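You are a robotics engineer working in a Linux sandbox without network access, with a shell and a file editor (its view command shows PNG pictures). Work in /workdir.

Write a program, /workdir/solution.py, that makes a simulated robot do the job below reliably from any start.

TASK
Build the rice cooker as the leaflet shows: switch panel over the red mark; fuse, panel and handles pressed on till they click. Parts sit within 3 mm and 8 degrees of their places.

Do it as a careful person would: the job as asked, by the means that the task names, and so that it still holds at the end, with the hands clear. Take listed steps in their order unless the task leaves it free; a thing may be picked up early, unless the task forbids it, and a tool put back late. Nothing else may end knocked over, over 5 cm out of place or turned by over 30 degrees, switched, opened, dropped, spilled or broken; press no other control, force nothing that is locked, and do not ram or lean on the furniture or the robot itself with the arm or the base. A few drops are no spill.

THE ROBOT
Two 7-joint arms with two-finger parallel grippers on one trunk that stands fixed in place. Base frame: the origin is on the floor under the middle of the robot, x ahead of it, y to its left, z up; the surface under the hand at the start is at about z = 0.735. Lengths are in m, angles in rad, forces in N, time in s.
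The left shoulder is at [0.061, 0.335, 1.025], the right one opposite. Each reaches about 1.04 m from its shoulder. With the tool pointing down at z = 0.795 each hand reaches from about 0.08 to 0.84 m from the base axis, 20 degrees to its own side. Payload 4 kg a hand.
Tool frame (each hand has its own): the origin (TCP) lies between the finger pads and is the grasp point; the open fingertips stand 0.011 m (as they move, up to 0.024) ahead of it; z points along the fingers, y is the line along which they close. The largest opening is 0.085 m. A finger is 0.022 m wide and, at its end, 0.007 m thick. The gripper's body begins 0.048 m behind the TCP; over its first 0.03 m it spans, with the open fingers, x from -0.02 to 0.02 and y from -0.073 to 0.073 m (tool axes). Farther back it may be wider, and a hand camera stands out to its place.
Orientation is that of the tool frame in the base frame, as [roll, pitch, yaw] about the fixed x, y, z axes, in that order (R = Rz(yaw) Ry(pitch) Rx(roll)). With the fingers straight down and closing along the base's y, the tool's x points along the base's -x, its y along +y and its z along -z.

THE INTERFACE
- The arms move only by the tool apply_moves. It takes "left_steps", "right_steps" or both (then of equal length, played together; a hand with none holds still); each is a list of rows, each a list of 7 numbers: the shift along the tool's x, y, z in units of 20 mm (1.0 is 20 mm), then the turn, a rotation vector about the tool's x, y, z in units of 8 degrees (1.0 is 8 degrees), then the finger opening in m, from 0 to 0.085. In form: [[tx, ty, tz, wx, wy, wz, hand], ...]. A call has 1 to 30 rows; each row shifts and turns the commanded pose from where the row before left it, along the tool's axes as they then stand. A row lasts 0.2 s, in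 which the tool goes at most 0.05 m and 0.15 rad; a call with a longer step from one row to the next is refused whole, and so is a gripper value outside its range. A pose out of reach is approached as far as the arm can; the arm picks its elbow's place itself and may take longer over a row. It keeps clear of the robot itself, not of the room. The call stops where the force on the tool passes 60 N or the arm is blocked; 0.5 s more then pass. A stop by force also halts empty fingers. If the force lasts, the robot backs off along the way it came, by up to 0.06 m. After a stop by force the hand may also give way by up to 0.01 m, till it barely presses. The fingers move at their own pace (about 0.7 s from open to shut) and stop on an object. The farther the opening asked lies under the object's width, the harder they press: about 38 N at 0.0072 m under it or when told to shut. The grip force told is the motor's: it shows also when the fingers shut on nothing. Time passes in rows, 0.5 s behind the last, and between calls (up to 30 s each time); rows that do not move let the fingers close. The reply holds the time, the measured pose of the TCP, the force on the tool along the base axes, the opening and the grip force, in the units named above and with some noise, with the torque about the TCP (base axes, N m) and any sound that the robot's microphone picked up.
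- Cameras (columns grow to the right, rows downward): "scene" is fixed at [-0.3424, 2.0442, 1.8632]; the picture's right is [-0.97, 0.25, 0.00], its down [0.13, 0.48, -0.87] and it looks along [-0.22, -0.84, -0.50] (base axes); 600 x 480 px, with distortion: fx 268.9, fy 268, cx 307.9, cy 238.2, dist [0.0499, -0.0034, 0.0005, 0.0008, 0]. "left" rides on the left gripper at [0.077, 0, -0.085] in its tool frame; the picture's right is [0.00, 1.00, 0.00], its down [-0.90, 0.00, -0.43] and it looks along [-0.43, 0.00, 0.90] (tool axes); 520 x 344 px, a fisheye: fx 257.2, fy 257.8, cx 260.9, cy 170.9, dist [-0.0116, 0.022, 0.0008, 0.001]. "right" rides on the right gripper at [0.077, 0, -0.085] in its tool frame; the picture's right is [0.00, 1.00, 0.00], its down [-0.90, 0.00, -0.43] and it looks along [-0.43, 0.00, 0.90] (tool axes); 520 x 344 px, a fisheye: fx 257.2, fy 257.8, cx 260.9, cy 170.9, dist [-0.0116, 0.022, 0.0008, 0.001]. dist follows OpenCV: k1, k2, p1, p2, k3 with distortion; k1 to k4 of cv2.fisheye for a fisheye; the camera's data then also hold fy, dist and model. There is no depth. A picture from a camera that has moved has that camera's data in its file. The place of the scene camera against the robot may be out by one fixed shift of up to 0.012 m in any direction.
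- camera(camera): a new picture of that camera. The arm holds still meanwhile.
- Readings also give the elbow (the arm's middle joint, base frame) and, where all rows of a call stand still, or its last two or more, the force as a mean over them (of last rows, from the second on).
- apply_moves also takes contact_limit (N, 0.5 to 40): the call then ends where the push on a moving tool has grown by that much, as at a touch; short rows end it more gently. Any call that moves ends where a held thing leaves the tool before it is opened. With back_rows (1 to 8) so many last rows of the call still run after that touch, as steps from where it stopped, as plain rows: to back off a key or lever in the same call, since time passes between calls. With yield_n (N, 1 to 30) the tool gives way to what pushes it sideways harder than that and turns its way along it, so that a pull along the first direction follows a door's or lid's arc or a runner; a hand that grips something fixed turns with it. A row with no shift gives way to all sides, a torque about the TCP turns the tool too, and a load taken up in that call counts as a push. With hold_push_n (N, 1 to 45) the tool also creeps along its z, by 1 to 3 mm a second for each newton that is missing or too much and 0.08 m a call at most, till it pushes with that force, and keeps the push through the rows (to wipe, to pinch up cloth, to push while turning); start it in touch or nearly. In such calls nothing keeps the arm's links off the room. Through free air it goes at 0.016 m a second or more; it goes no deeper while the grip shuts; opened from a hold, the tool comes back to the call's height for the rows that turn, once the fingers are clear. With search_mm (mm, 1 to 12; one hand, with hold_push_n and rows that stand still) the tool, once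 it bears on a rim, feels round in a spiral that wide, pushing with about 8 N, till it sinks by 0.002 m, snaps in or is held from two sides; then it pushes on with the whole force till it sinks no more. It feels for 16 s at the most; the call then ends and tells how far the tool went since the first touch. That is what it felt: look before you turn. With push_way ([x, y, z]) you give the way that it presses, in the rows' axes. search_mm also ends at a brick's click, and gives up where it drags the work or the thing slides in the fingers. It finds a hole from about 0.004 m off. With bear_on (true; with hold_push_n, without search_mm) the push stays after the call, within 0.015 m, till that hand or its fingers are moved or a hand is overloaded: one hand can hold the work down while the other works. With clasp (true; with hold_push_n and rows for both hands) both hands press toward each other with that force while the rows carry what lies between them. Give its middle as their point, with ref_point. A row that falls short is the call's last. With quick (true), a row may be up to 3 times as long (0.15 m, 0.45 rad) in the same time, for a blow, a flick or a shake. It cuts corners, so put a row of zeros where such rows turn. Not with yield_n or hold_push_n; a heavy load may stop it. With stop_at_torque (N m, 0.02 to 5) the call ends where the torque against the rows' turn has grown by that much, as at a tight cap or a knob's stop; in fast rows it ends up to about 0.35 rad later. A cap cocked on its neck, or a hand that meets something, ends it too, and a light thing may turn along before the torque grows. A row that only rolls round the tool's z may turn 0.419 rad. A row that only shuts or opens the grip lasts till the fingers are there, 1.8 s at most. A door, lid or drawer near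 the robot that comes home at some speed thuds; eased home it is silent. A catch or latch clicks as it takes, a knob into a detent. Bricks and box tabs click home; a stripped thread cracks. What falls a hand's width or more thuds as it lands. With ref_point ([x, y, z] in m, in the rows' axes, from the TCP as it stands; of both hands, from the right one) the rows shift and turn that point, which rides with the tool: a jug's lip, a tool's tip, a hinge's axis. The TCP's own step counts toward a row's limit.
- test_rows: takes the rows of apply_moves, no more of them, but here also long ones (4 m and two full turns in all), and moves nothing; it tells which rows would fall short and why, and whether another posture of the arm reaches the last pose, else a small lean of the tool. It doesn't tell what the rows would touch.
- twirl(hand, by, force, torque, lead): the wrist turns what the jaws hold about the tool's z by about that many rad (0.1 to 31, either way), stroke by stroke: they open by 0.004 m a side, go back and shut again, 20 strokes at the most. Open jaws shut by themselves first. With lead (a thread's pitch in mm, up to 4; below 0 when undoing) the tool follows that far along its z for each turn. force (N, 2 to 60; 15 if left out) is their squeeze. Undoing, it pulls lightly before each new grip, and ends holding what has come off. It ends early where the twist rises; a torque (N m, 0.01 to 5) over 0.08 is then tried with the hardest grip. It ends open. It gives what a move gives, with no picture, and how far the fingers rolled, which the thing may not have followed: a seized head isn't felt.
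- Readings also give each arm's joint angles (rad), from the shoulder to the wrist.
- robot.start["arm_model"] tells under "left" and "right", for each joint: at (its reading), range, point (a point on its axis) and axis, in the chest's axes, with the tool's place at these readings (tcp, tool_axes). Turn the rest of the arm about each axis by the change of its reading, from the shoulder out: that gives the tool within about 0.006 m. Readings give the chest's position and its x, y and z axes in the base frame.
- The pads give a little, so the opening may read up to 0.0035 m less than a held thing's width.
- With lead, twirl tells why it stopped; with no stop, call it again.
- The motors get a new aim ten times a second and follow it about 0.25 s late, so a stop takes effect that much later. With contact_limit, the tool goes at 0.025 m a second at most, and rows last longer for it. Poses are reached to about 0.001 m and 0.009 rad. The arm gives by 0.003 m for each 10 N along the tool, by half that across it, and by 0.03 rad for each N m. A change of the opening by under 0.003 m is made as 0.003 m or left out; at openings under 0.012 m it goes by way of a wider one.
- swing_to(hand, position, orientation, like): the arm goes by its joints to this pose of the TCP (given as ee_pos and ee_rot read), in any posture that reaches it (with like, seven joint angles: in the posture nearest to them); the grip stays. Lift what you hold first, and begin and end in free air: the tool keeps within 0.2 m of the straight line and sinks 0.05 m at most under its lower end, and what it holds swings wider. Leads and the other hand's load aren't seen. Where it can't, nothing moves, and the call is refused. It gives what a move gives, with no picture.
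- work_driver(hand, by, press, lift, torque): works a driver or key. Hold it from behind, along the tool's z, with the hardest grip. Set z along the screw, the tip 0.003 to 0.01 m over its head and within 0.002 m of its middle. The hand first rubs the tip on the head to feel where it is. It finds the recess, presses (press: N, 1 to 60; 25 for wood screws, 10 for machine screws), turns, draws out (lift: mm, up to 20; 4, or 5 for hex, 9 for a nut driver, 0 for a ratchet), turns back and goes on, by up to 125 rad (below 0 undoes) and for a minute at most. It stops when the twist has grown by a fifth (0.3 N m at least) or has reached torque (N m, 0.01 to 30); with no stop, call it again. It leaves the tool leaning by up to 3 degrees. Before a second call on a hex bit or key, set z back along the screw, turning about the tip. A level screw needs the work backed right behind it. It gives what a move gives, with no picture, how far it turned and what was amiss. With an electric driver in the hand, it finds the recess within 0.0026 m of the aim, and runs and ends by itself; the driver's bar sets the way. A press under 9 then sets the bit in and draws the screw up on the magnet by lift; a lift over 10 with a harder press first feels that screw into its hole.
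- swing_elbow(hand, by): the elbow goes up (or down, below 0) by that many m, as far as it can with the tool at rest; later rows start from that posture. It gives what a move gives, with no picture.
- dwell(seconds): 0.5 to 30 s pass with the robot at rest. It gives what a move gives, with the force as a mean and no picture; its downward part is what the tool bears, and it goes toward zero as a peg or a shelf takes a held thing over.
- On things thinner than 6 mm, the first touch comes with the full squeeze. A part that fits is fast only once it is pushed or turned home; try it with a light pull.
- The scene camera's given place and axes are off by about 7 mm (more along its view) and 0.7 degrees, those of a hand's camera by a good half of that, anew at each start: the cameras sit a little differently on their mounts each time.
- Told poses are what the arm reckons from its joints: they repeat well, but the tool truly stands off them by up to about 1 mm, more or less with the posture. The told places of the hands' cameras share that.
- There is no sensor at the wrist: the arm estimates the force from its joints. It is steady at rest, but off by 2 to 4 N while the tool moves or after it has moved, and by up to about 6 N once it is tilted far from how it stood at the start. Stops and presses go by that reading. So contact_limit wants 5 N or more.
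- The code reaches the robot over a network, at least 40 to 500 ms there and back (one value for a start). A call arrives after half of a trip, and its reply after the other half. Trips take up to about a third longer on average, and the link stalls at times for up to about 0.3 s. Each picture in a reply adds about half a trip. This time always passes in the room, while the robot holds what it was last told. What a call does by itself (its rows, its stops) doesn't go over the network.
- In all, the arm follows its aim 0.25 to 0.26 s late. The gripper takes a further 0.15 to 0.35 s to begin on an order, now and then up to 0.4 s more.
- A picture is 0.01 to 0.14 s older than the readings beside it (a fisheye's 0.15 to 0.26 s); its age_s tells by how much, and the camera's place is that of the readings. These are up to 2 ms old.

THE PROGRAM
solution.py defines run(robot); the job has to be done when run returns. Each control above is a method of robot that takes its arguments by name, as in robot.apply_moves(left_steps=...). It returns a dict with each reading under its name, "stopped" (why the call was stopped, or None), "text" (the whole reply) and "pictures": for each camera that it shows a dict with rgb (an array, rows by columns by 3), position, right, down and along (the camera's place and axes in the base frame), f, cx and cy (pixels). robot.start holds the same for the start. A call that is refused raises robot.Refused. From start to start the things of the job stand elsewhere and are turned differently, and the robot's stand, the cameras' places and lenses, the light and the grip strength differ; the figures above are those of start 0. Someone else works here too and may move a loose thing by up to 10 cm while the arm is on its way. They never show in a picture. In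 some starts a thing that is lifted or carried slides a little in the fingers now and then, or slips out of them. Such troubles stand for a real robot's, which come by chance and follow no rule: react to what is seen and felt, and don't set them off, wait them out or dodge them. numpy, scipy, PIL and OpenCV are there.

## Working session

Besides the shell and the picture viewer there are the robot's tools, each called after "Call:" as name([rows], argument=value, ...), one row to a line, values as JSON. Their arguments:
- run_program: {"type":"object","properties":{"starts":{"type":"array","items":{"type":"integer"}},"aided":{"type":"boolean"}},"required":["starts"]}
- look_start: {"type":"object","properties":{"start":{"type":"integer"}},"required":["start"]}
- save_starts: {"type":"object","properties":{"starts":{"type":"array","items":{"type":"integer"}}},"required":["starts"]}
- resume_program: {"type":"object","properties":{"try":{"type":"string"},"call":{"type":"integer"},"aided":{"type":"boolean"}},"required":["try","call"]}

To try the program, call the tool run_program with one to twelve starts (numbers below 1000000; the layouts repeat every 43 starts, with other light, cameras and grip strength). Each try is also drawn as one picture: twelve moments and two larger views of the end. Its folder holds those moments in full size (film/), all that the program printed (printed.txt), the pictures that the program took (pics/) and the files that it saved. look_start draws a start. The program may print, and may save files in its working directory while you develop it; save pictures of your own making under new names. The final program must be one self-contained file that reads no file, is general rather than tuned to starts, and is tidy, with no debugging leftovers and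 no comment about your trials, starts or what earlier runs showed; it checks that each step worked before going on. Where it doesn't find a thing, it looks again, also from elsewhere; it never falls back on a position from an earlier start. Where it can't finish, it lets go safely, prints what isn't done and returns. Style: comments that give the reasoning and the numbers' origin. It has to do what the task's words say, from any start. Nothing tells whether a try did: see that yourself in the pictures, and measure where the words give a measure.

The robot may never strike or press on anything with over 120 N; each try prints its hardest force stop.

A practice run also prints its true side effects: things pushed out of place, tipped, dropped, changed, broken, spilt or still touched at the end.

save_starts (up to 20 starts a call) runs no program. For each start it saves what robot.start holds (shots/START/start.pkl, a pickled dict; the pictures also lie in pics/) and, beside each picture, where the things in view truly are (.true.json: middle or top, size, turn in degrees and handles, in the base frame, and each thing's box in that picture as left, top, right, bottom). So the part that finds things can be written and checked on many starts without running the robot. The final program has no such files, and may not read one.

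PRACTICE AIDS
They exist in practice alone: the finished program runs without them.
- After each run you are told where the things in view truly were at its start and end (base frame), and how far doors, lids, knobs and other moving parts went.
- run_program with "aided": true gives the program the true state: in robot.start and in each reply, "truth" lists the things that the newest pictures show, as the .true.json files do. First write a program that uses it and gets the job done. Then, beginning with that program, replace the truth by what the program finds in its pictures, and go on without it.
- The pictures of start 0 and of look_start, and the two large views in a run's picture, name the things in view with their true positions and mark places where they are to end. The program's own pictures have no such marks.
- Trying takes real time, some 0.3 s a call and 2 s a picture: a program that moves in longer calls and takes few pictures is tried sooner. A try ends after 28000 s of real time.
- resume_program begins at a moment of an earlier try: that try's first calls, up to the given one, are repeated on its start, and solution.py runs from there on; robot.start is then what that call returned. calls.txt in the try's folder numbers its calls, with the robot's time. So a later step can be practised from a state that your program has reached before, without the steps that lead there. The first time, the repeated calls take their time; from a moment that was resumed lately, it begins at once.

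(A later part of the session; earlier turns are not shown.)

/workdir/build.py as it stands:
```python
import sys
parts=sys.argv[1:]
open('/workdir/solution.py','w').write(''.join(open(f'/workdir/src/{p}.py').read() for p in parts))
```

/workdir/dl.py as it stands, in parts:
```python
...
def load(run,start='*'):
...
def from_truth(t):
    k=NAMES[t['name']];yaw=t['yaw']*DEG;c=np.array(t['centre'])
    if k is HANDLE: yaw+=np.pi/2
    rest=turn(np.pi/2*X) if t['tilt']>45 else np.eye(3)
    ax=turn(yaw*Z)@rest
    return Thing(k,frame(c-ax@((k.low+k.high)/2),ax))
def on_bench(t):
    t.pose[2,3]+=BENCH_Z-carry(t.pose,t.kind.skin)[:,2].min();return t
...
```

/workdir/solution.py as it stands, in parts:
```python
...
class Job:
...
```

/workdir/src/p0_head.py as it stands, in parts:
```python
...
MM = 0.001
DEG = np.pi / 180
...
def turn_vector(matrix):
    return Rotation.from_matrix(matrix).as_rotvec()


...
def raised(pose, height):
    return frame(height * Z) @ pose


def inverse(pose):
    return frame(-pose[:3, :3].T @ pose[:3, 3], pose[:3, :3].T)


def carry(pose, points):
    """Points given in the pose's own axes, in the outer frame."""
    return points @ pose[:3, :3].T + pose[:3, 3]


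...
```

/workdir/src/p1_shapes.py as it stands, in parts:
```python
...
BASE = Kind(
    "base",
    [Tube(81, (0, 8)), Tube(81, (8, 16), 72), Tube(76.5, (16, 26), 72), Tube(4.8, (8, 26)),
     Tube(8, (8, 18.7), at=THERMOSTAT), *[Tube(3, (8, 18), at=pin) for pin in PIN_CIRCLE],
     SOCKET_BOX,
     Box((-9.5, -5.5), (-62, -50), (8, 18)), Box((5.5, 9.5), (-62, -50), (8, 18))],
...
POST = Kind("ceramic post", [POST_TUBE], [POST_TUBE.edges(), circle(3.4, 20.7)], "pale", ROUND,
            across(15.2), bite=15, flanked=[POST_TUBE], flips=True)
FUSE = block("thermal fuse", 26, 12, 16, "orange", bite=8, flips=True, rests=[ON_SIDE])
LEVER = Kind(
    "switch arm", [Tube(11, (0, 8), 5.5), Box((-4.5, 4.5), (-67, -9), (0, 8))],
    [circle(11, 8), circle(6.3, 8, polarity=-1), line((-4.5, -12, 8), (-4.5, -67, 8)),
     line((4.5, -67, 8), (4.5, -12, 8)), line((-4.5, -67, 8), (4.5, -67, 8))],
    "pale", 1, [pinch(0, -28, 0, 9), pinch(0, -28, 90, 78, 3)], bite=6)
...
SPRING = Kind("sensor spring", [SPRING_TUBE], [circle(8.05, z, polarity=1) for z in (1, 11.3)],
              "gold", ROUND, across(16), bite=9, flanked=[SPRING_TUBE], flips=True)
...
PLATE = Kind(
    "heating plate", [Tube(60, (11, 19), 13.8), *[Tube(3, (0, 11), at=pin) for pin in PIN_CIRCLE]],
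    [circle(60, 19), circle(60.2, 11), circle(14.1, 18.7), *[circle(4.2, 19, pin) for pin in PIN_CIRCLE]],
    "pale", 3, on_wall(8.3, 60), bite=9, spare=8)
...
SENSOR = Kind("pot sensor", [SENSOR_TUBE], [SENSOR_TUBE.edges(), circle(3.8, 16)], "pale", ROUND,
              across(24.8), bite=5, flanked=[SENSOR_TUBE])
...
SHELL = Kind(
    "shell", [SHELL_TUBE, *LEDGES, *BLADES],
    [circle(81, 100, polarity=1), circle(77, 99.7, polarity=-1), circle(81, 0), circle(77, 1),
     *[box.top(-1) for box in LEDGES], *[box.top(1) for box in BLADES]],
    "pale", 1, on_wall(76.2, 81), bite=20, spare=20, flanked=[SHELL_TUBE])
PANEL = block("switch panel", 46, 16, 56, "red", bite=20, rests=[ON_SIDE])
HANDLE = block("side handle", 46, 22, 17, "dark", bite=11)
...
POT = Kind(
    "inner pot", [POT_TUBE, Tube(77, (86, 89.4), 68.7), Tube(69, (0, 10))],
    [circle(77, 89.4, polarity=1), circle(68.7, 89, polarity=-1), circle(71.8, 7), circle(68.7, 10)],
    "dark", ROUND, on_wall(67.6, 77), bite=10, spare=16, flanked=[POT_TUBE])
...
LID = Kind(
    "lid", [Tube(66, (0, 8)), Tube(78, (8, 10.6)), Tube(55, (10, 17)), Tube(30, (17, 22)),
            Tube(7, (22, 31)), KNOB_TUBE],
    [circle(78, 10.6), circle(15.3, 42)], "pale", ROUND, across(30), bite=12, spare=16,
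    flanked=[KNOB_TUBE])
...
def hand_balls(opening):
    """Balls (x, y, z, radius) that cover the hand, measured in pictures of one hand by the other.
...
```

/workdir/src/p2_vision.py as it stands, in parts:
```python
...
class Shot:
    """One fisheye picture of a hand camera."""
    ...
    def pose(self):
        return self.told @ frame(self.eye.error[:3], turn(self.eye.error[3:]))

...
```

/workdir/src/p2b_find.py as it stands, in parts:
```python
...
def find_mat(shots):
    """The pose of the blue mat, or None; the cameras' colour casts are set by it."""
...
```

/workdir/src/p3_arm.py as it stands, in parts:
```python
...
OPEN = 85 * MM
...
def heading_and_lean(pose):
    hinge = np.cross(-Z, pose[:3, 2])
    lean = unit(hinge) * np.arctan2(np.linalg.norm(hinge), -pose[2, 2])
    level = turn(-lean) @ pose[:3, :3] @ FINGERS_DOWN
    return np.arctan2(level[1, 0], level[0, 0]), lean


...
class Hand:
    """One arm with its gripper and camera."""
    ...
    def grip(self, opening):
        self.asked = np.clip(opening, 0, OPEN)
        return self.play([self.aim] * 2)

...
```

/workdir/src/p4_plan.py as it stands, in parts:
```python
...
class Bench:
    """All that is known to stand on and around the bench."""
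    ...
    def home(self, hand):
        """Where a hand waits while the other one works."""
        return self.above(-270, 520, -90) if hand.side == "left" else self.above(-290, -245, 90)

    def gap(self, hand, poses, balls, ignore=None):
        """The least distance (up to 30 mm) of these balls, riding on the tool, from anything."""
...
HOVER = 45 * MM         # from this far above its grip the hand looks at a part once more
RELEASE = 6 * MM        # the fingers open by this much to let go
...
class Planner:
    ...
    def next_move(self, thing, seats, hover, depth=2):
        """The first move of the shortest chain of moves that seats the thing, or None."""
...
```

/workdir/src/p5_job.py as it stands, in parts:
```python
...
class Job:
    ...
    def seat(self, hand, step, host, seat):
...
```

```bash
cd /workdir && cat src/p4_plan.py src/p5_job.py
```

```text
# ---------------------------------------------------------------- ways through the room

WIDE_BERTH = 18 * MM    # kept from everything on the way over the bench


class Bench:
    """All that is known to stand on and around the bench."""

    def __init__(self, mat, hands):
        self.mat, self.hands, self.things = mat, hands, []
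        self.furniture = [Thing(WALL, mat), Thing(NEXT_PLACE, mat), Thing(LEAFLET, mat @ LEAFLET_ON_MAT)]

    def besides(self, *things):
        return [thing for thing in self.things if thing not in things]

    def above(self, x, y, heading):
        """A pose of the tool high over the mat; x and y from its middle in mm, heading in degrees."""
        return self.mat @ frame((x * MM, y * MM, 240 * MM), tool_axes(heading * DEG))

    def home(self, hand):
        """Where a hand waits while the other one works."""
        return self.above(-270, 520, -90) if hand.side == "left" else self.above(-290, -245, 90)

    def gap(self, hand, poses, balls, ignore=None):
        """The least distance (up to 30 mm) of these balls, riding on the tool, from anything."""
        poses = np.array(poses)
        points = (balls[:, :3] @ poses[:, :3, :3].transpose(0, 2, 1) + poses[:, None, :3, 3]).reshape(-1, 3)
        radii = np.tile(balls[:, 3], len(poses))
        idle = [Thing(IDLE_HAND, frame(self.home(other)[:3, 3])) for other in self.hands if other is not hand]
        least = min(30 * MM, (points[:, 2] - radii).min() - BENCH_Z)
        for thing in self.besides(ignore) + self.furniture + idle:
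            local = carry(inverse(thing.pose), points)
            near = np.maximum(thing.kind.low - local, local - thing.kind.high).max(1) - radii < least
            if near.any():
                least = min(least, (thing.distance(points[near]) - radii[near]).min())
        return least

    def follow(self, hand, angles, poses, spare):
        """The joint angles after these poses, or None if a joint or the wall is in the way."""
        if max(map(hand.chain.stretch, poses)) > STRETCH + 3 * MM:
            return None
        result = hand.chain.follow(angles, poses, spare)
        if result and self.furniture[0].distance(result[1]).min() > 70 * MM:
            return result[0]
        return None

    def way(self, hand, start, angles, goal, opening, load=None, hold=None, spare=0.05):
        """Legs (up, over, down) as low as is safe, and the joint angles at their end; or None."""
        balls = hand_balls(opening)
        if load:
            balls = np.vstack([balls, np.c_[carry(hold, load.kind.skin), np.zeros(len(load.kind.skin))]])

        def clear(first, last, laps, margin):
            return self.gap(hand, [first] + glide(first, last, laps, 12 * MM), balls, load) >= margin

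        tight = min(0.5 * MM, self.gap(hand, [start, goal], balls, load) - 0.5 * MM)
        for laps in (0, 1, -1):
            if self.follow(hand, angles, [*map(hand.chain.drawn_in, glide(start, goal, laps))], spare) is None:
                continue
            for level in np.arange(min(start[2, 3], goal[2, 3]), BENCH_Z + 0.36, 15 * MM):
                first, last = (hand.chain.drawn_in(raised(pose, max(level - pose[2, 3], 0)))
                               for pose in (start, goal))
                if not (clear(first, last, laps, WIDE_BERTH) and clear(start, first, 0, tight)
                        and clear(last, goal, 0, tight)):
                    continue
                legs = [glide(start, first), [*map(hand.chain.drawn_in, glide(first, last, laps))],
                        glide(last, goal)]
                legs = [leg for leg, before in zip(legs, (start, first, last))
                        if not np.allclose(leg[-1], before, atol=1e-4)]
                end = self.follow(hand, angles, sum(legs, [start]), spare)
                if end is not None:
                    return legs, end
        return None


# ---------------------------------------------------------------- choosing hand and grip

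HOVER = 45 * MM         # from this far above its grip the hand looks at a part once more
RELEASE = 6 * MM        # the fingers open by this much to let go
Grip = namedtuple("Grip", "pose width opening cost")      # pose: the tool's, in the part's frame
Move = namedtuple("Move", "hand grip goal")


def up_of(pose):
    """Which of its own axes points up."""
    return tuple(np.round(pose[2, :3]))


@cache
def grips(kind, up, up_after):
    """The grips for lifting a part with one of its axes up and setting it down with the same
    or the next one up. The hand leans only about the line along which the fingers close,
    so the pads stay flat on the part; for a quarter turn it leans about half of it each time."""
    up, up_after = np.array(up), np.array(up_after)
    tipped = abs(up @ up_after) < 0.5
    if up @ up_after < -0.5:
        return []
    found = []
    for point, direction, width, cost in kind.pinches:
        if abs(direction @ up) > 0.1 or abs(direction @ up_after) > 0.1 or (tipped and cost):
            continue
        for y, lean in itertools.product((direction, -direction),
                                         (35, 40, 45, 50, 55) if tipped else (0, 7, 14, 21, 28, -7, -14, -21, -28)):
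            z = -np.cos(lean * DEG) * up - np.sin(lean * DEG) * (up_after if tipped else np.cross(y, up))
            x = np.cross(y, z)

            def tip_height(axis):
                heights = kind.skin @ axis
                lowest = max(heights.max() - (25 * MM if tipped else kind.bite), heights.min() + 1.5 * MM)
                return lowest + PAD * abs(x @ axis)

            if tipped:
                tip = np.linalg.solve([up, up_after, y], [tip_height(up), tip_height(up_after), point @ y])
            else:
                # The pad's middle line crosses the pinch half way down the gripped stretch.
                depth = (kind.skin @ up).max() - tip_height(up)
                if depth < 2.5 * MM:
                    continue
                tip = point + (tip_height(up) + depth / 2 - point @ up) * up - z * depth / 2 / (z @ up)
            pose = frame(tip - tip_ahead(width) * z, np.array([x, y, z]).T)
            opening = min(width + kind.spare, OPEN)
            balls = hand_balls(opening)
            if (kind.distance(carry(pose, balls[:, :3])) - balls[:, 3]).min() > 1 * MM:
                found.append(Grip(pose, width, opening, cost + (0 if tipped else abs(lean) / 20)))
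    return found


class Planner:
    def __init__(self, bench):
        self.bench = bench

    def crowding(self, hand, thing, pose, opening):
        """The cost of bringing the fingers straight down to this pose: nil with 8 mm of room."""
        balls = hand_balls(opening)
        if self.bench.gap(hand, [pose], balls, thing) < 0.5 * MM:
            return np.inf
        gap = self.bench.gap(hand, [raised(pose, h * MM) for h in (6, 14, 24, 34, 45, 60, 80)], balls, thing)
        return np.inf if gap < 1.5 * MM else max(8 * MM - gap, 0) / (3 * MM)

    def feasible(self, thing, move, hover):
        """Whether the joints can go the whole way with room to spare."""
        hand, grip, goal = move
        pick, put = thing.pose @ grip.pose, goal @ grip.pose
        pose, angles = hand.aim, hand.angles
        for end, height, load in ((pick, HOVER, None), (put, hover, thing)):
            way = self.bench.way(hand, pose, angles, raised(end, height), grip.width if load else grip.opening,
                                 load, inverse(grip.pose), spare=0.2)
            pose = raised(end, height)
            angles = way and self.bench.follow(hand, way[1], glide(pose, end) + glide(end, pose), 0.2)
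            if angles is None:
                return False
        return True

    def moves(self, thing, goals, hover=HOVER):
        """The moves that bring the thing to one of the goals in one grip: the best for each goal,
        the cheapest first. Room and joints are checked only for those that come to the top."""
        queue, known, done, order = [], {}, set(), itertools.count()
        for index, goal in enumerate(goals):
            swing = apart(thing.pose, goal)[1]
            for grip, hand in itertools.product(grips(thing.kind, up_of(thing.pose), up_of(goal)), self.bench.hands):
                pick, put = thing.pose @ grip.pose, goal @ grip.pose
                stretch = max(hand.chain.stretch(raised(pick, HOVER)), hand.chain.stretch(raised(put, hover)))
                if stretch < STRETCH - 4 * MM:
                    cost = (grip.cost + 0.2 * swing + 0.1 * apart(hand.aim, pick)[1]
                            + max(stretch - STRETCH + 40 * MM, 0) / (40 * MM))
                    queue.append((cost, next(order), False, index, Move(hand, grip, goal)))
        heapq.heapify(queue)
        failures = 0
        while queue and failures < 40:
            cost, _, checked, index, move = heapq.heappop(queue)
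            if index in done:
                continue
            if not checked:
                for place, opening in ((thing.pose, move.grip.opening), (move.goal, move.grip.width + RELEASE)):
                    pose = place @ move.grip.pose
                    key = move.hand.side, opening, np.round(pose + 1e-6, 4).tobytes()
                    if key not in known:
                        known[key] = self.crowding(move.hand, thing, pose, opening)
                    cost += known[key]
                if cost < np.inf:
                    heapq.heappush(queue, (cost, next(order), True, index, move))
            elif self.feasible(thing, move, hover):
                done.add(index)
                yield move
            else:
                failures += 1

    def free_spots(self, thing):
        """Places on the bench with room around them, best where both hands reach well."""
        grid = np.array(list(itertools.product(range(-260, 61, 20), range(-240, 301, 20), [10]))) * MM
        places = carry(self.bench.mat, grid)
        room = np.min([np.linalg.norm((places - other.middle)[:, :2], axis=1) - other.kind.high[0]
                       if other.kind in LARGE else other.distance(places)
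                       for other in self.bench.besides(thing)], axis=0)
        room -= thing.kind.high[0] if thing.kind in LARGE else thing.kind.reach
        far = np.max([np.linalg.norm(places - hand.chain.shoulder, axis=1) for hand in self.bench.hands], axis=0)
        worth = np.minimum(room, 70 * MM) - 0.15 * far - 0.1 * np.linalg.norm(places - thing.middle, axis=1)
        spots = []
        for index in np.argsort(-worth):
            if room[index] > 12 * MM and all(np.linalg.norm(places[index, :2] - spot) > 70 * MM for spot in spots):
                spots.append(places[index, :2])
        return spots[:8]

    def set_downs(self, thing, rest):
        """Moves that lay the thing on a free spot, resting as given."""
        for spot in self.free_spots(thing):
            goals = [resting(thing.kind, *spot, heading * DEG, rest) for heading in range(0, 360, 30)]
            yield from itertools.islice(self.moves(thing, goals), 1 if thing.kind.round else 4)

    def next_move(self, thing, seats, hover, depth=2):
        """The first move of the shortest chain of moves that seats the thing, or None."""
        level = [seat for seat in seats if up_of(seat) == up_of(thing.pose)]
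        direct = next(self.moves(thing, level, hover), None)
        if direct or depth == 0:
            return direct
        # Stand it up if it lies; else, or if it cannot be stood up from here, shift it as it is.
        rests = [] if level else [turn(np.pi * X * (seat[2, 2] < 0)) for seat in seats[::thing.kind.folds]]
        start = thing.pose
        try:
            for rest in rests + [start[:3, :3]]:
                for move in self.set_downs(thing, rest):
                    thing.pose = move.goal
                    upright = up_of(move.goal) in map(up_of, seats)
                    if self.next_move(thing, seats, hover, 0 if level else depth - 1) or (upright and not level and depth == 0):
                        return move
                    thing.pose = start
        finally:
            thing.pose = start
        return None


# ---------------------------------------------------------------- the job

Step = namedtuple("Step", "kind host seat hover clicks")


def step(kind, host, x=0, y=0, z=0, degrees=0, hover=30, clicks=False):
    """A part's seat in the frame of its host, and from how far above it is lined up (mm)."""
    return Step(kind, host, frame(np.array([x, y, z]) * MM, turn(degrees * DEG * Z)), hover * MM, clicks)


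# The order of the leaflet.
STEPS = [
    *[step(POST, BASE, *pin, 8) for pin in PIN_CIRCLE],
    step(FUSE, BASE, *SOCKET, 8, clicks=True),
    step(LEVER, BASE, z=8),
    step(SPRING, BASE, z=16),
    step(PLATE, BASE, z=19),
    step(SENSOR, PLATE, z=9),
    step(SHELL, BASE, z=16, hover=40),
    *[step(HANDLE, SHELL, side * SIDE_BLADE, 0, SIDE_LEDGE, 90, clicks=True) for side in (1, -1)],
    step(PANEL, SHELL, 0, -FRONT_BLADE, FRONT_LEDGE, clicks=True),
    step(POT, SHELL, z=22, hover=95),
    step(LID, POT, z=81),
]

# Where the right hand looks from (x and y from the mat's middle in mm, heading in degrees);
# the left hand does so in mirror image. Every part shows in three or more of the pictures.
LOOKOUTS = [(-140, -195, 90), (10, 5, 90), (-70, -45, 180), (10, -175, 270)]
TOUCH = 6               # N: the least contact that the arm tells from its own motion


class Job:
    def __init__(self, robot):
        self.robot = robot
        self.left, self.right = self.hands = [Hand(robot, side) for side in ("left", "right")]
        self.shots = [Shot(robot.start["pictures"][hand.side], hand.eye, OPEN) for hand in self.hands]
        self.bench = Bench(find_mat(self.shots), self.hands)
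        self.planner = Planner(self.bench)

    # ------------------------------------------------------------ getting about

    def travel(self, hand, goal):
        way = self.bench.way(hand, hand.aim, hand.angles, goal, max(hand.asked, hand.opening), hand.load, hand.hold)
        if way is None:
            raise Trouble(f"the {hand.side} hand has no clear way")
        for leg in way[0]:
            hand.play(leg)
            if hand.stopped:
                raise Trouble(f"the {hand.side} hand was stopped on its way: {hand.stopped}")

    def park(self, hand):
        if apart(hand.aim, self.bench.home(hand))[0] > 10 * MM:
            self.travel(hand, self.bench.home(hand))

    def use(self, hand):
        """Only one hand is over the work at a time."""
        self.park(self.left if hand is self.right else self.right)

    # ------------------------------------------------------------ looking

    def around(self, thing):
        return self.bench.besides(thing) + self.bench.furniture

    def survey(self):
        for hand, side in ((self.right, 1), (self.left, -1)):
            self.use(hand)
            for x, y, heading in LOOKOUTS:
                self.travel(hand, hand.chain.drawn_in(self.bench.above(x, side * y, side * heading)))
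                self.shots.append(hand.look())
        bench, middle = self.bench, self.bench.mat[:2, 3]
        area = Area(middle - 0.38, middle + (0.22, 0.38), 2.5 * MM)
        for kind in LARGE:
            bench.things.append(next(candidates(kind, area, self.shots, self.around(None))))
        calibrate(bench.things, self.shots, bench.furniture)
        area = Area(middle - 0.38, middle + (0.22, 0.38), 1.5 * MM)
        for kind, count in COUNTS.items():
            if kind not in LARGE:
                others = self.around(None)
                found = list(itertools.islice(candidates(kind, area, self.shots, others), count + 2))
                shares = {thing: settle(thing, nearest(self.shots, thing, 5), others, 3 * MM).share for thing in found}
                for thing in sorted(found, key=shares.get, reverse=True):
                    if count and not any(collide(thing, other) for other in bench.things):
                        bench.things.append(thing)
                        count -= 1
        panel = self.the(PANEL)
        print("slot", slot_evidence(panel, self.shots, self.around(panel)))  #dev
        if slot_evidence(panel, self.shots, self.around(panel)) < 0:
            panel.pose = panel.pose @ frame(2 * PANEL.middle, turn(np.pi * X))
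        report(self)  #dev

    def the(self, kind):
        return next(thing for thing in self.bench.things if thing.kind is kind)

    def shift(self, thing, before):
        """What sits on the thing goes along with it."""
        for guest in self.bench.things:
            if guest.host is thing:
                was, guest.pose = guest.pose, thing.pose @ inverse(before) @ guest.pose
                self.shift(guest, was)

    def refit_host(self, host, shot):
        before = host.pose
        fit = refine([host], [shot], self.around(host), np.r_[2 * MM, 2 * MM, 1 * MM, 0, 0, 0 if host.kind.round else 1 * DEG],
                     reaches=(5, 4, 3, 2, 1.5))
        self.shift(host, before)
        note("host", host, fit, before, shot)  #dev
        return fit

    def refit_load(self, hand, shot):
        thing = hand.load
        before = thing.pose = shot.tool @ hand.hold
        fit = refine([thing], [shot], self.around(thing), np.r_[1.5 * MM, 1 * MM, 1 * MM, 1 * DEG, 2 * DEG, 1 * DEG],
                     shot.tool[:3, :3], reaches=(5, 4, 3, 2, 1.5))
        hand.hold = inverse(shot.tool) @ thing.pose
        note("load", thing, fit, before, shot, shot.tool[:3, :3])  #dev
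        return fit

    # ------------------------------------------------------------ taking and giving

    def take(self, thing, hand, grip):
        self.use(hand)
        hand.asked = grip.opening
        self.travel(hand, raised(thing.pose @ grip.pose, HOVER))
        shot, before = hand.look(), thing.pose
        fit = settle(thing, [shot], self.around(thing), 8 * MM, 8 * DEG)
        note("pick", thing, fit, before, shot)  #dev
        pick = thing.pose @ grip.pose
        hand.ease_to(raised(pick, 30 * MM))
        hand.play(glide(hand.aim, pick, pace=5 * MM) + [pick], contact_limit=TOUCH)
        if hand.stopped:
            raise Trouble(f"the fingers met something over the {thing.kind.name}")
        hand.grip(grip.width - 8 * MM)
        print("  opening", hand.opening, grip.width, SPY.last[hand.side + "_grip_force"])  #dev
        if abs(hand.opening - grip.width) > 4 * MM:
            raise Trouble(f"the fingers did not close on the {thing.kind.name}")
        hand.load, hand.hold = thing, inverse(hand.pose) @ thing.pose
        hand.ease_to(raised(pick, HOVER))
        self.refit_load(hand, hand.look())

    def let_go(self, hand):
        hand.load = None
        hand.grip(hand.opening + RELEASE)
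        hand.ease_to(raised(hand.aim, HOVER))

    def lower(self, hand, goal, force=TOUCH, beyond=4 * MM):
        """Go straight down until the load bears. Returns how far it is still above the goal."""
        reply = hand.play(glide(hand.aim, raised(goal @ inverse(hand.hold), -beyond), pace=3 * MM), contact_limit=force)
        print("  lower", force, round((hand.load.middle - carry(goal, hand.load.kind.middle))[2] / MM, 1), hand.force, hand.stopped, [(k, v) for k, v in reply.items() if "sound" in k or "heard" in k])  #dev
        return (hand.load.middle - carry(goal, hand.load.kind.middle))[2]

    def set_down(self, hand, goal):
        thing = hand.load
        self.travel(hand, raised(goal @ inverse(hand.hold), HOVER))
        self.refit_load(hand, hand.look())
        hand.ease_to(raised(goal @ inverse(hand.hold), 10 * MM))
        self.lower(hand, goal)
        self.let_go(hand)
        thing.pose = goal
        shot = hand.look()
        fit = settle(thing, [shot], self.around(thing))
        note("down", thing, fit, goal, shot)  #dev

    def seat(self, hand, step, host, seat):
        thing = hand.load
        self.travel(hand, raised(host.pose @ seat @ inverse(hand.hold), step.hover))
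        hand.play([hand.aim] * 2)
        shot = hand.look()
        self.refit_load(hand, shot)
        self.refit_host(host, shot)
        goal = host.pose @ seat
        hand.ease_to(raised(goal @ inverse(hand.hold), step.hover - 8 * MM))
        left = self.lower(hand, goal)
        if step.clicks:
            hand.look()  #dev
            left = self.lower(hand, goal, 33, 14 * MM)
        hand.look()  #dev
        self.let_go(hand)
        thing.pose, thing.host = goal, host
        shot = hand.look()
        fit = refine([thing], [shot], self.around(thing), np.r_[[2 * MM] * 3, [3 * DEG] * 3], reaches=(5, 4, 3, 2, 1.5))
        note("seat", thing, fit, goal, shot)  #dev

    def mount(self, step):
        host = self.the(step.host)
        loose = [thing for thing in self.bench.things if thing.kind is step.kind and thing.host is None]
        thing = min(loose, key=lambda thing: np.linalg.norm(thing.middle - carry(host.pose, step.seat[:3, 3])))
        while thing.host is None:
            for hand in self.hands:
                hand.lift_elbow()
            seats = [host.pose @ step.seat @ alike for alike in step.kind.alike]
            t0 = time.time()  #dev
            move = self.planner.next_move(thing, seats, step.hover)
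            if move is None:
                raise Trouble(f"no grip brings the {thing.kind.name} to its seat")
            final = any(move.goal is seat for seat in seats)
            tell(thing, move, final, time.time() - t0)  #dev
            seat = inverse(host.pose) @ move.goal
            self.take(thing, move.hand, move.grip)
            if final:
                self.seat(move.hand, step, host, seat)
            else:
                self.set_down(move.hand, move.goal)


def run(robot):
    job = Job(robot)
    job.survey()
    for step in STEPS:
        job.mount(step)
    for hand in job.hands:
        job.park(hand)
```

```bash
cd /workdir && cat lib.py dl.py mont.py && ls runs | tail -12 && python -c "
import pickle,json
L=pickle.load(open('runs/010_start0/log.pkl','rb'))
print(len(L)); r=L[-1][2]
print(r.keys()); 
for t in L[0][2]['truth']: print(t)
print(L[1][2]['text'])
"
```

```text
import os
for _p in ['p0_head','p1_shapes','p2_vision','p2b_find','p3_arm','p4_plan','p5_job']:
    _f=f'/workdir/src/{_p}.py'
    if os.path.exists(_f): exec(compile(open(_f).read(),_f,'exec'))
from lib import *
import pickle,glob,time
from mont import mont
np.set_printoptions(precision=4,suppress=True,linewidth=200)
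def load(run,start='*'):
    d=glob.glob(f'/workdir/runs/{run:03d}_start{start}')[0]
    L=pickle.load(open(d+'/log.pkl','rb'))
    eyes={'left':Eye(),'right':Eye()};shots=[];last=None
    for i,(n,k,r) in enumerate(L):
        if 'left_opening' in r: last=r
        for h in('left','right'):
            if h in r.get('pictures',{}):
                s=Shot(r['pictures'][h],eyes[h],last[h+'_opening']);s.side=h;s.truth=r.get('truth');s.call=i;shots.append(s)
    return L,shots
NAMES={'rice cooker base':BASE,'ceramic post':POST,'switch arm':LEVER,'sensor spring':SPRING,'heating plate':PLATE,'pot sensor':SENSOR,'rice cooker shell':SHELL,'inner pot':POT,'rice cooker lid':LID,'thermal fuse':FUSE,'switch panel':PANEL,'side handle':HANDLE}
def truths(shots):
    out=[]
    for s in shots:
        for t in s.truth or []:
            if t['name'] in NAMES and not any(o['name']==t['name'] and np.linalg.norm(np.subtract(o['centre'],t['centre']))<.01 for o in out): out.append(t)
    return out
def draw(shot,things,scale=2,others=None,col=(0,255,0)):
    im=cv2.resize(shot.rgb[...,::-1],None,fx=scale,fy=scale,interpolation=cv2.INTER_CUBIC)
    for t in things:
        e=shot.edges_of(t,[o for o in (others or things) if o is not t])
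        if len(e):
            for p in shot.project(carry(t.pose,e[:,:3])):
                cv2.circle(im,tuple(np.round(((p+.5)*scale-.5)*16).astype(int)),10,col,-1,cv2.LINE_AA,4)
    return im

SURVEYS=[(9,2)]+[(10,s) for s in (0,3,4,5,14,15,17,18)]
def from_truth(t):
    k=NAMES[t['name']];yaw=t['yaw']*DEG;c=np.array(t['centre'])
    if k is HANDLE: yaw+=np.pi/2
    rest=turn(np.pi/2*X) if t['tilt']>45 else np.eye(3)
    ax=turn(yaw*Z)@rest
    return Thing(k,frame(c-ax@((k.low+k.high)/2),ax))
def on_bench(t):
    t.pose[2,3]+=BENCH_Z-carry(t.pose,t.kind.skin)[:,2].min();return t
def err(th,T):
    t=min((t for t in T if t.kind is th.kind),key=lambda t:np.linalg.norm(t.middle-th.middle))
    a=min(apart(t.pose@s,th.pose)[1] for s in th.kind.alike)/DEG
    return (th.middle-t.middle)/MM,a
def old(run,eyes):
    log,_=pickle.load(open(f'/workdir/runs/{run:03d}_start0/log.pkl','rb'));out=[]
    for name,cam,pic,rd,tr in log:
        s=Shot(pic,eyes[cam],rd[cam+'_opening']);s.name=name;s.side=cam;s.truth=tr;out.append(s)
    return out
def crop(shot,things,centre,half=70,scale=4,others=None,gamma=1,dots=True):
    c=shot.project(np.array(centre)); x0,y0=int(c[0])-half,int(c[1])-half
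    M=np.array([[scale,0,-scale*x0+(scale-1)/2],[0,scale,-scale*y0+(scale-1)/2]],float)
    im=cv2.warpAffine((255*(shot.rgb[...,::-1]/255)**gamma).astype(np.uint8),M,(2*half*scale,)*2,flags=cv2.INTER_CUBIC)
    for t in things if dots else []:
        e=shot.edges_of(t,[o for o in (others or things) if o is not t])
        if len(e):
            for p in shot.project(carry(t.pose,e[:,:3])):
                cv2.circle(im,tuple(np.round((M@[*p,1])*16).astype(int)),14,(0,255,0),-1,cv2.LINE_AA,4)
    return im
import sys, cv2, numpy as np
def mont(ims, cols, scale=1):
    ims=[cv2.resize(i,None,fx=scale,fy=scale,interpolation=cv2.INTER_CUBIC) if scale!=1 else i for i in ims]
    h=max(i.shape[0] for i in ims); w=max(i.shape[1] for i in ims)
    rows=(len(ims)+cols-1)//cols
    out=np.zeros((rows*h,cols*w,3),np.uint8)
    for k,i in enumerate(ims):
        r,c=divmod(k,cols); out[r*h:r*h+i.shape[0],c*w:c*w+i.shape[1]]=i
    return out
if __name__=='__main__':
    out=sys.argv[1]; cols=int(sys.argv[2]); sc=float(sys.argv[3])
    cv2.imwrite(out,mont([cv2.imread(f) for f in sys.argv[4:]],cols,sc))
006_start0
007_start0
008_start2
009_start2
010_start0
010_start14
010_start15
010_start17
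010_start18
010_start3
010_start4
010_start5
29
dict_keys(['stopped', 'text', 'time_s', 'left_ee_pos', 'left_ee_rot', 'left_ft_force', 'left_torque', 'left_opening', 'left_grip_force', 'left_joint angles', 'left_elbow', 'right_ee_pos', 'right_ee_rot', 'right_ft_force', 'right_torque', 'right_opening', 'right_grip_force', 'right_joint angles', 'right_elbow', "left joints allow a turn about the tool's z of", 'chest position', 'chest axes', 'truth', 'pictures'])
{'name': 'rice cooker base', 'centre': [0.624, -0.098, 0.748], 'size': [0.162, 0.163, 0.026], 'yaw': -98.0, 'tilt': 0, 'foot_top_z': [0.735, 0.761]}
{'name': 'ceramic post', 'centre': [0.381, 0.036, 0.746], 'size': [0.016, 0.015, 0.022], 'yaw': 8.0, 'tilt': 0, 'foot_top_z': [0.735, 0.757]}
{'name': 'ceramic post', 'centre': [0.437, 0.021, 0.746], 'size': [0.016, 0.015, 0.022], 'yaw': 138.0, 'tilt': 0, 'foot_top_z': [0.735, 0.757]}
{'name': 'ceramic post', 'centre': [0.517, -0.238, 0.746], 'size': [0.016, 0.015, 0.022], 'yaw': 51.0, 'tilt': 0, 'foot_top_z': [0.735, 0.757]}
{'name': 'switch arm', 'centre': [0.391, -0.163, 0.739], 'size': [0.022, 0.078, 0.008], 'yaw': -162.0, 'tilt': 0, 'foot_top_z': [0.735, 0.743]}
{'name': 'sensor spring', 'centre': [0.651, -0.224, 0.741], 'size': [0.017, 0.016, 0.012], 'yaw': 68.0, 'tilt': 0, 'foot_top_z': [0.735, 0.747]}
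{'name': 'heating plate', 'centre': [0.386, 0.161, 0.745], 'size': [0.12, 0.12, 0.019], 'yaw': -135.0, 'tilt': 0, 'foot_top_z': [0.735, 0.754]}
{'name': 'pot sensor', 'centre': [0.754, -0.191, 0.743], 'size': [0.025, 0.025, 0.016], 'yaw': -153.0, 'tilt': 0, 'foot_top_z': [0.735, 0.751]}
{'name': 'rice cooker shell', 'centre': [0.608, 0.115, 0.785], 'size': [0.203, 0.18, 0.1], 'yaw': -89.0, 'tilt': 0, 'foot_top_z': [0.735, 0.835]}
{'name': 'inner pot', 'centre': [0.715, -0.36, 0.78], 'size': [0.154, 0.154, 0.089], 'yaw': -90.0, 'tilt': 0, 'foot_top_z': [0.735, 0.824]}
{'name': 'rice cooker lid', 'centre': [0.464, -0.358, 0.756], 'size': [0.156, 0.156, 0.042], 'yaw': -97.0, 'tilt': 0, 'foot_top_z': [0.735, 0.777]}
{'name': 'thermal fuse', 'centre': [0.753, -0.069, 0.741], 'size': [0.026, 0.012, 0.016], 'yaw': 67.0, 'tilt': 90, 'foot_top_z': [0.735, 0.747]}
{'name': 'switch panel', 'centre': [0.482, -0.07, 0.743], 'size': [0.046, 0.016, 0.056], 'yaw': -115.0, 'tilt': 90, 'foot_top_z': [0.735, 0.751]}
{'name': 'side handle', 'centre': [0.373, -0.073, 0.744], 'size': [0.022, 0.046, 0.017], 'yaw': -145.0, 'tilt': 0, 'foot_top_z': [0.735, 0.752]}
{'name': 'side handle', 'centre': [0.595, -0.263, 0.744], 'size': [0.022, 0.046, 0.017], 'yaw': -42.0, 'tilt': 0, 'foot_top_z': [0.735, 0.752]}
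{'name': 'steel thumb nut', 'centre': [0.535, 0.313, 0.741], 'size': [0.02, 0.02, 0.012], 'yaw': -90.0, 'tilt': 0, 'foot_top_z': [0.735, 0.747]}
time_s: 7.0
left_ee_pos: [0.3709, 0.3761, 0.9753]
left_ee_rot: [3.14, 0.003, 1.023]
left_ft_force: [-0.9, 0.3, -1.6]
left_torque: [0.17, -0.22, 0.08]
left_opening: 0.0853
left_grip_force: 0.1
left_joint angles: [0.077, 0.099, 0.253, 2.004, -0.031, 1.044, -0.831]
left_elbow: [0.1028, 0.332, 1.443]
right_ee_pos: [0.5224, -0.347, 0.9963]
right_ee_rot: [-3.142, 0.002, -3.14]
right_ft_force: [-0.7, -1.4, -0.2]
right_torque: [0.2, -0.24, -0.02]
right_opening: 0.0853
right_grip_force: 0.0
right_joint angles: [0.527, 0.499, 0.887, 1.531, -0.396, 1.299, -2.733]
right_elbow: [0.242, -0.2332, 1.392]
left joints allow a turn about the tool's z of: [3.84, -2.269]
chest position: [0.0001, 0.0, 1.0248]
chest axes: [[1.0, 0.0, 0.0], [0.0, 1.0, 0.0], [0.0, 0.0, 1.0]]
```

View /workdir/start0/pics/000_scene.png

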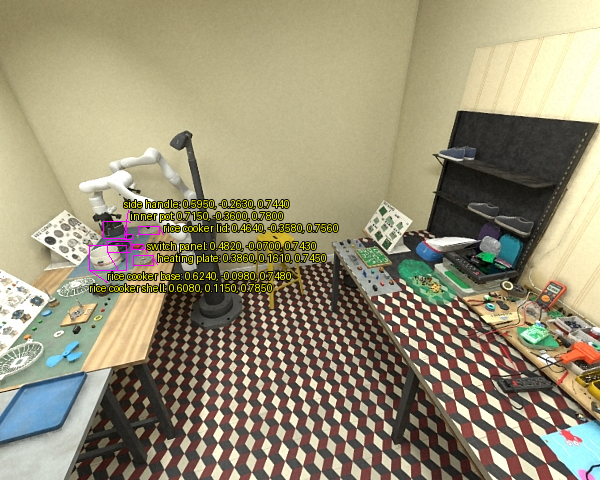

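```bash
cd /workdir && cat > src/dev.py <<'EOF'


# ================================================================ development hooks (not in the final file)
import pickle, traceback, time
LOG = []
NOTES = []
NAMES = {'rice cooker base': BASE, 'ceramic post': POST, 'switch arm': LEVER, 'sensor spring': SPRING,
         'heating plate': PLATE, 'pot sensor': SENSOR, 'rice cooker shell': SHELL, 'inner pot': POT,
         'rice cooker lid': LID, 'thermal fuse': FUSE, 'switch panel': PANEL, 'side handle': HANDLE}


class Spy:
    def __init__(self, robot):
        self._robot, self.start, self.Refused = robot, robot.start, robot.Refused
        self.calls = 0
        self.last = robot.start
        self.now = robot.start["time_s"]
        self.truth = robot.start.get("truth") or []
        LOG.append(("start", {}, robot.start))

    def __getattr__(self, name):
        def call(**kw):
            reply = getattr(self._robot, name)(**kw)
            self.calls += 1
            self.last = reply
            self.now = reply.get("time_s", self.now)
            if name == "camera":
                self.truth = reply.get("truth") or []
            LOG.append((name, kw, reply))
            extra = {k: v for k, v in reply.items() if k not in KNOWN and not k.startswith(("left", "right", "chest"))}
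            if extra or reply.get("stopped"):
                print(f"    [{self.calls}] {name}", reply.get("stopped") or "", extra or "")
            return reply
        return call


KNOWN = {"stopped", "text", "time_s", "truth", "pictures"}


def against_truth(thing):
    kind = thing.kind
    centre = carry(thing.pose, (kind.low + kind.high) / 2)
    same = [t for t in SPY.truth if NAMES.get(t["name"]) is kind]
    if not same:
        return ""
    t = min(same, key=lambda t: np.linalg.norm(t["centre"] - centre))
    return f"| true-est {np.round((t['centre'] - centre) / MM, 1)} tilt {t['tilt']} z {t['foot_top_z']}"


def report(job):
    for thing in job.bench.things:
        print(f"  {thing.kind.name:14s}", np.round(thing.middle / MM, 1), np.round(thing.pose[2, :3]),
              round(np.arctan2(thing.pose[1, 0], thing.pose[0, 0]) / DEG))


def note(tag, thing, fit, before, shot, axes=np.eye(3)):
    move = (thing.middle - carry(before, thing.kind.middle)) @ axes / MM
    twist = turn_vector(thing.pose[:3, :3] @ before[:3, :3].T) @ axes / DEG
    print(f"  [{SPY.calls}] {tag} {thing.kind.name} {fit.share:.2f}/{fit.count} d{np.round(move, 1)} r{np.round(twist, 1)}",
          against_truth(thing))
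    NOTES.append((SPY.calls, tag, thing.kind.name, thing.pose, before, shot.eye.error,
                  [(t.kind.name, t.pose) for t in JOB.bench.things if t is not thing]))


def tell(thing, move, final, seconds):
    pick, put = thing.pose @ move.grip.pose, move.goal @ move.grip.pose
    (h0, l0), (h1, l1) = heading_and_lean(pick), heading_and_lean(put)
    print(f"[{SPY.calls}] t={SPY.now:.0f} {thing.kind.name} {'SEAT' if final else 'down'} {move.hand.side} w{move.grip.width / MM:.0f}",
          np.round(thing.middle / MM), f"h{h0 / DEG:.0f} l{np.linalg.norm(l0) / DEG:.0f} ->", np.round(move.goal[:3, 3] / MM),
          f"h{h1 / DEG:.0f} l{np.linalg.norm(l1) / DEG:.0f} plan {seconds:.1f}s")


_run = run
_init = Job.__init__


def _new_init(self, robot):
    global JOB
    JOB = self
    _init(self, robot)


Job.__init__ = _new_init


def run(robot):
    global SPY
    SPY = Spy(robot)
    np.set_printoptions(precision=4, suppress=True, linewidth=200)
    try:
        _run(SPY)
    except Exception:
        print(traceback.format_exc())
    print("end", SPY.calls, SPY.now)
    with open("log.pkl", "wb") as f:
        pickle.dump(LOG, f)
    with open("notes.pkl", "wb") as f:
        pickle.dump(NOTES, f)
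EOF
ls shots; cat shots/0/*/*right*.true.json 2>/dev/null | head -c 600; ls shots/0 shots/0/pics; cat tm.py | head -40
```

```text
0
1
10
11
12
13
14
15
16
17
18
19
2
3
4
5
6
7
8
9
{"time_s": 0.0, "things": [{"name": "rice cooker base", "centre": [0.624, -0.098, 0.748], "size": [0.162, 0.163, 0.026], "yaw": -98.0, "tilt": 0, "foot_top_z": [0.735, 0.761], "box": [364, 130, 449, 226]}, {"name": "ceramic post", "centre": [0.381, 0.036, 0.746], "size": [0.016, 0.015, 0.022], "yaw": 8.0, "tilt": 0, "foot_top_z": [0.735, 0.757], "box": [483, 38, 503, 57]}, {"name": "ceramic post", "centre": [0.437, 0.021, 0.746], "size": [0.016, 0.015, 0.022], "yaw": 138.0, "tilt": 0, "foot_top_z": [0.735, 0.757], "box": [475, 71, 492, 85]}, {"name": "ceramic post", "centre": [0.517, -0.238, 0shots/0:
pics
start.pkl

shots/0/pics:
000_left.json
000_left.png
000_left.true.json
000_right.json
000_right.png
000_right.true.json
000_scene.json
000_scene.png
000_scene.true.json
from lib import *
import pickle,time
for s in range(20):
    st=pickle.load(open(f'shots/{s}/start.pkl','rb'))
    shots=[Shot(st['pictures'][h],Eye(),0.085) for h in('left','right')]
    t=time.time();p=find_mat(shots)
    print(s,p[:2,3].round(3),round(np.arctan2(p[1,0],p[0,0])/DEG),[x.eye.gain.round(2) for x in shots],round(time.time()-t,1))
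```

```bash
cd /workdir && cat > tp.py <<'EOF'
from dl import *
import json,sys
class R: pass
def setup(s):
    st=pickle.load(open(f'shots/{s}/start.pkl','rb'))
    r=R();r.start=st
    hands=[Hand(r,h) for h in('left','right')]
    shots=[Shot(st['pictures'][h.side],h.eye,OPEN) for h in hands]
    bench=Bench(find_mat(shots),hands)
    T=[]
    for c in ('left','right','scene'):
        for t in json.load(open(f'shots/{s}/pics/000_{c}.true.json'))['things']:
            if t['name'] in NAMES and not any(o['name']==t['name'] and np.linalg.norm(np.subtract(o['centre'],t['centre']))<.01 for o in T): T.append(t)
    bench.things=[on_bench(from_truth(t)) for t in T]
    return bench,hands
def go(bench,hand,goal,opening,load=None,hold=None):
    way=bench.way(hand,hand.aim,hand.angles,goal,opening,load,hold)
    if way is None: print('   NO WAY',hand.side); return
    hand.aim,hand.angles=goal,way[1]
if __name__=='__main__':
  for s in map(int,sys.argv[1:]):
    bench,hands=setup(s);pl=Planner(bench)
    print('== start',s,len(bench.things),'things')
    for h in hands: go(bench,h,bench.home(h),OPEN)
    the=lambda k:next((t for t in bench.things if t.kind is k),None)
    for st in STEPS:
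        host=the(st.host)
        loose=[t for t in bench.things if t.kind is st.kind and t.host is None]
        if not loose or host is None: print('missing',st.kind.name);continue
        thing=min(loose,key=lambda t:np.linalg.norm(t.middle-carry(host.pose,st.seat[:3,3])))
        for n in range(4):
            seats=[host.pose@st.seat@a for a in st.kind.alike]
            t0=time.time();mv=pl.next_move(thing,seats,st.hover)
            if mv is None: print('  FAIL',st.kind.name,np.round(thing.middle/MM),round(time.time()-t0,1));thing.pose=seats[0];thing.host=host;break
            final=any(mv.goal is x for x in seats)
            pick,put=thing.pose@mv.grip.pose,mv.goal@mv.grip.pose
            (h0,l0),(h1,l1)=heading_and_lean(pick),heading_and_lean(put)
            print(f"  {thing.kind.name:14s} {'SEAT' if final else 'down'} {mv.hand.side:5s} w{mv.grip.width/MM:.0f}",np.round(thing.middle/MM),f"h{h0/DEG:.0f} l{np.linalg.norm(l0)/DEG:.0f} ->",np.round(mv.goal[:3,3]/MM),f"h{h1/DEG:.0f} l{np.linalg.norm(l1)/DEG:.0f} gap {bench.gap(mv.hand,[pick],hand_balls(mv.grip.opening),thing)/MM:.1f} {bench.gap(mv.hand,[put],hand_balls(mv.grip.width+RELEASE),thing)/MM:.1f} plan {time.time()-t0:.1f}s")
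            for h in hands:
                if h is not mv.hand: go(bench,h,bench.home(h),OPEN)
            go(bench,mv.hand,raised(pick,HOVER),mv.grip.opening)
            go(bench,mv.hand,raised(put,st.hover if final else HOVER),mv.grip.width,thing,inverse(mv.grip.pose))
            thing.pose=mv.goal
            if final: thing.host=host;break
EOF
timeout 550 python tp.py 0 3
```

```text
== start 0 15 things
  ceramic post   SEAT right w15 [ 517. -238.  746.] h81 l0 -> [ 666. -104.  743.] h82 l0 gap 7.5 7.2 plan 0.3s
  ceramic post   SEAT left  w15 [437.  21. 746.] h-87 l0 -> [608. -59. 743.] h-83 l0 gap 7.5 7.2 plan 0.3s
  ceramic post   SEAT right w15 [381.  36. 746.] h83 l0 -> [ 598. -131.  743.] h82 l0 gap 7.5 7.2 plan 0.3s
  thermal fuse   down left  w26 [753. -69. 741.] h157 l45 -> [420.  30. 751.] h60 l45 gap 1.1 1.8 plan 0.8s
  thermal fuse   SEAT right w12 [420.  30. 743.] h150 l0 -> [ 640. -139.  759.] h82 l0 gap 8.4 2.1 plan 0.1s
  switch arm     SEAT right w9 [ 400. -190.  739.] h108 l0 -> [624. -98. 743.] h172 l0 gap 2.2 2.0 plan 0.0s
  sensor spring  SEAT right w16 [ 651. -224.  741.] h173 l0 -> [624. -98. 751.] h172 l0 gap 3.6 3.3 plan 0.4s
  heating plate  SEAT right w52 [386. 161. 744.] h165 l0 -> [624. -98. 754.] h-158 l0 gap 11.7 2.2 plan 0.3s
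  pot sensor     SEAT right w25 [ 754. -191.  743.] h-153 l7 -> [624. -98. 763.] h-158 l7 gap 12.0 1.4 plan 0.1s
  shell          SEAT left  w5 [617. 115. 785.] h-89 l0 -> [624. -98. 751.] h-98 l0 gap 30.0 30.0 plan 0.2s
  side handle    SEAT right w46 [ 595. -263.  743.] h138 l7 -> [ 611. -192.  819.] h82 l7 gap 3.0 10.4 plan 0.1s
  side handle    SEAT right w46 [373. -73. 743.] h35 l0 -> [637.  -4. 819.] h82 l0 gap 8.3 10.8 plan 0.4s
  switch panel   down right w46 [482. -70. 743.] h155 l55 -> [380. -10. 735.] h150 l35 gap 2.8 8.7 plan 1.0s
  switch panel   SEAT right w46 [380. -10. 763.] h150 l14 -> [533. -85. 757.] h172 l14 gap 30.0 6.2 plan 0.4s
  inner pot      SEAT right w9 [ 715. -360.  780.] h180 l0 -> [624. -98. 773.] h-173 l0 gap 30.0 1.4 plan 0.6s
  lid            SEAT right w30 [ 464. -358.  756.] h-172 l0 -> [624. -98. 854.] h-173 l0 gap 30.0 30.0 plan 0.4s
== start 3 15 things
  ceramic post   down left  w15 [ 480. -181.  746.] h-85 l0 -> [415.  -5. 735.] h-85 l0 gap 7.5 7.2 plan 1.8s
  ceramic post   SEAT right w15 [415.  -5. 746.] h35 l0 -> [647. -85. 743.] h39 l0 gap 7.5 6.5 plan 0.5s
  ceramic post   SEAT right w15 [ 447. -101.  746.] h40 l0 -> [588. -43. 743.] h39 l0 gap 7.5 6.1 plan 0.3s
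  FAIL ceramic post [ 332. -259.  746.] 9.1
  thermal fuse   down right w26 [ 732. -108.  741.] h46 l7 -> [441.   1. 741.] h46 l7 gap 5.1 4.5 plan 1.8s
  thermal fuse   down left  w26 [435.  -5. 741.] h-134 l45 -> [435.  -5. 735.] h-120 l45 gap 2.3 1.8 plan 0.5s
  thermal fuse   SEAT right w12 [435.  -5. 743.] h150 l0 -> [ 623. -121.  743.] h84 l0 gap 8.4 2.1 plan 0.1s
  switch arm     SEAT right w9 [ 383. -103.  739.] h28 l0 -> [605. -81. 743.] h-6 l0 gap 2.2 2.0 plan 0.1s
  sensor spring  SEAT right w16 [ 683. -250.  741.] h-66 l0 -> [605. -81. 751.] h-66 l0 gap 3.6 3.2 plan 0.4s
  heating plate  SEAT right w52 [342. 119. 744.] h-69 l0 -> [605. -81. 754.] h-36 l0 gap 11.7 2.2 plan 0.1s
  pot sensor     SEAT right w25 [ 433. -219.  743.] h-43 l0 -> [605. -81. 763.] h-36 l0 gap 12.1 1.4 plan 0.2s
  shell          SEAT left  w5 [694. 156. 785.] h-97 l0 -> [605. -81. 751.] h-111 l0 gap 30.0 30.0 plan 0.1s
  side handle    SEAT right w46 [ 547. -218.  743.] h81 l0 -> [ 595. -175.  819.] h84 l0 gap 8.3 10.8 plan 0.1s
  side handle    SEAT right w46 [ 732. -180.  743.] h18 l0 -> [615.  13. 819.] h84 l0 gap 8.3 6.9 plan 0.1s
  switch panel   SEAT right w46 [ 658. -202.  763.] h92 l14 -> [514. -71. 757.] h-6 l14 gap 8.7 6.2 plan 0.3s
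  inner pot      SEAT right w9 [ 711. -359.  780.] h16 l0 -> [605. -81. 773.] h9 l0 gap 30.0 1.4 plan 1.3s
  lid            SEAT right w30 [ 528. -360.  756.] h15 l0 -> [605. -81. 854.] h9 l0 gap 30.0 30.0 plan 0.6s
```

```bash
cd /workdir && python build.py p0_head p1_shapes p2_vision p2b_find p3_arm p4_plan p5_job dev && python -c "import solution"
```

```text
(no output)
```

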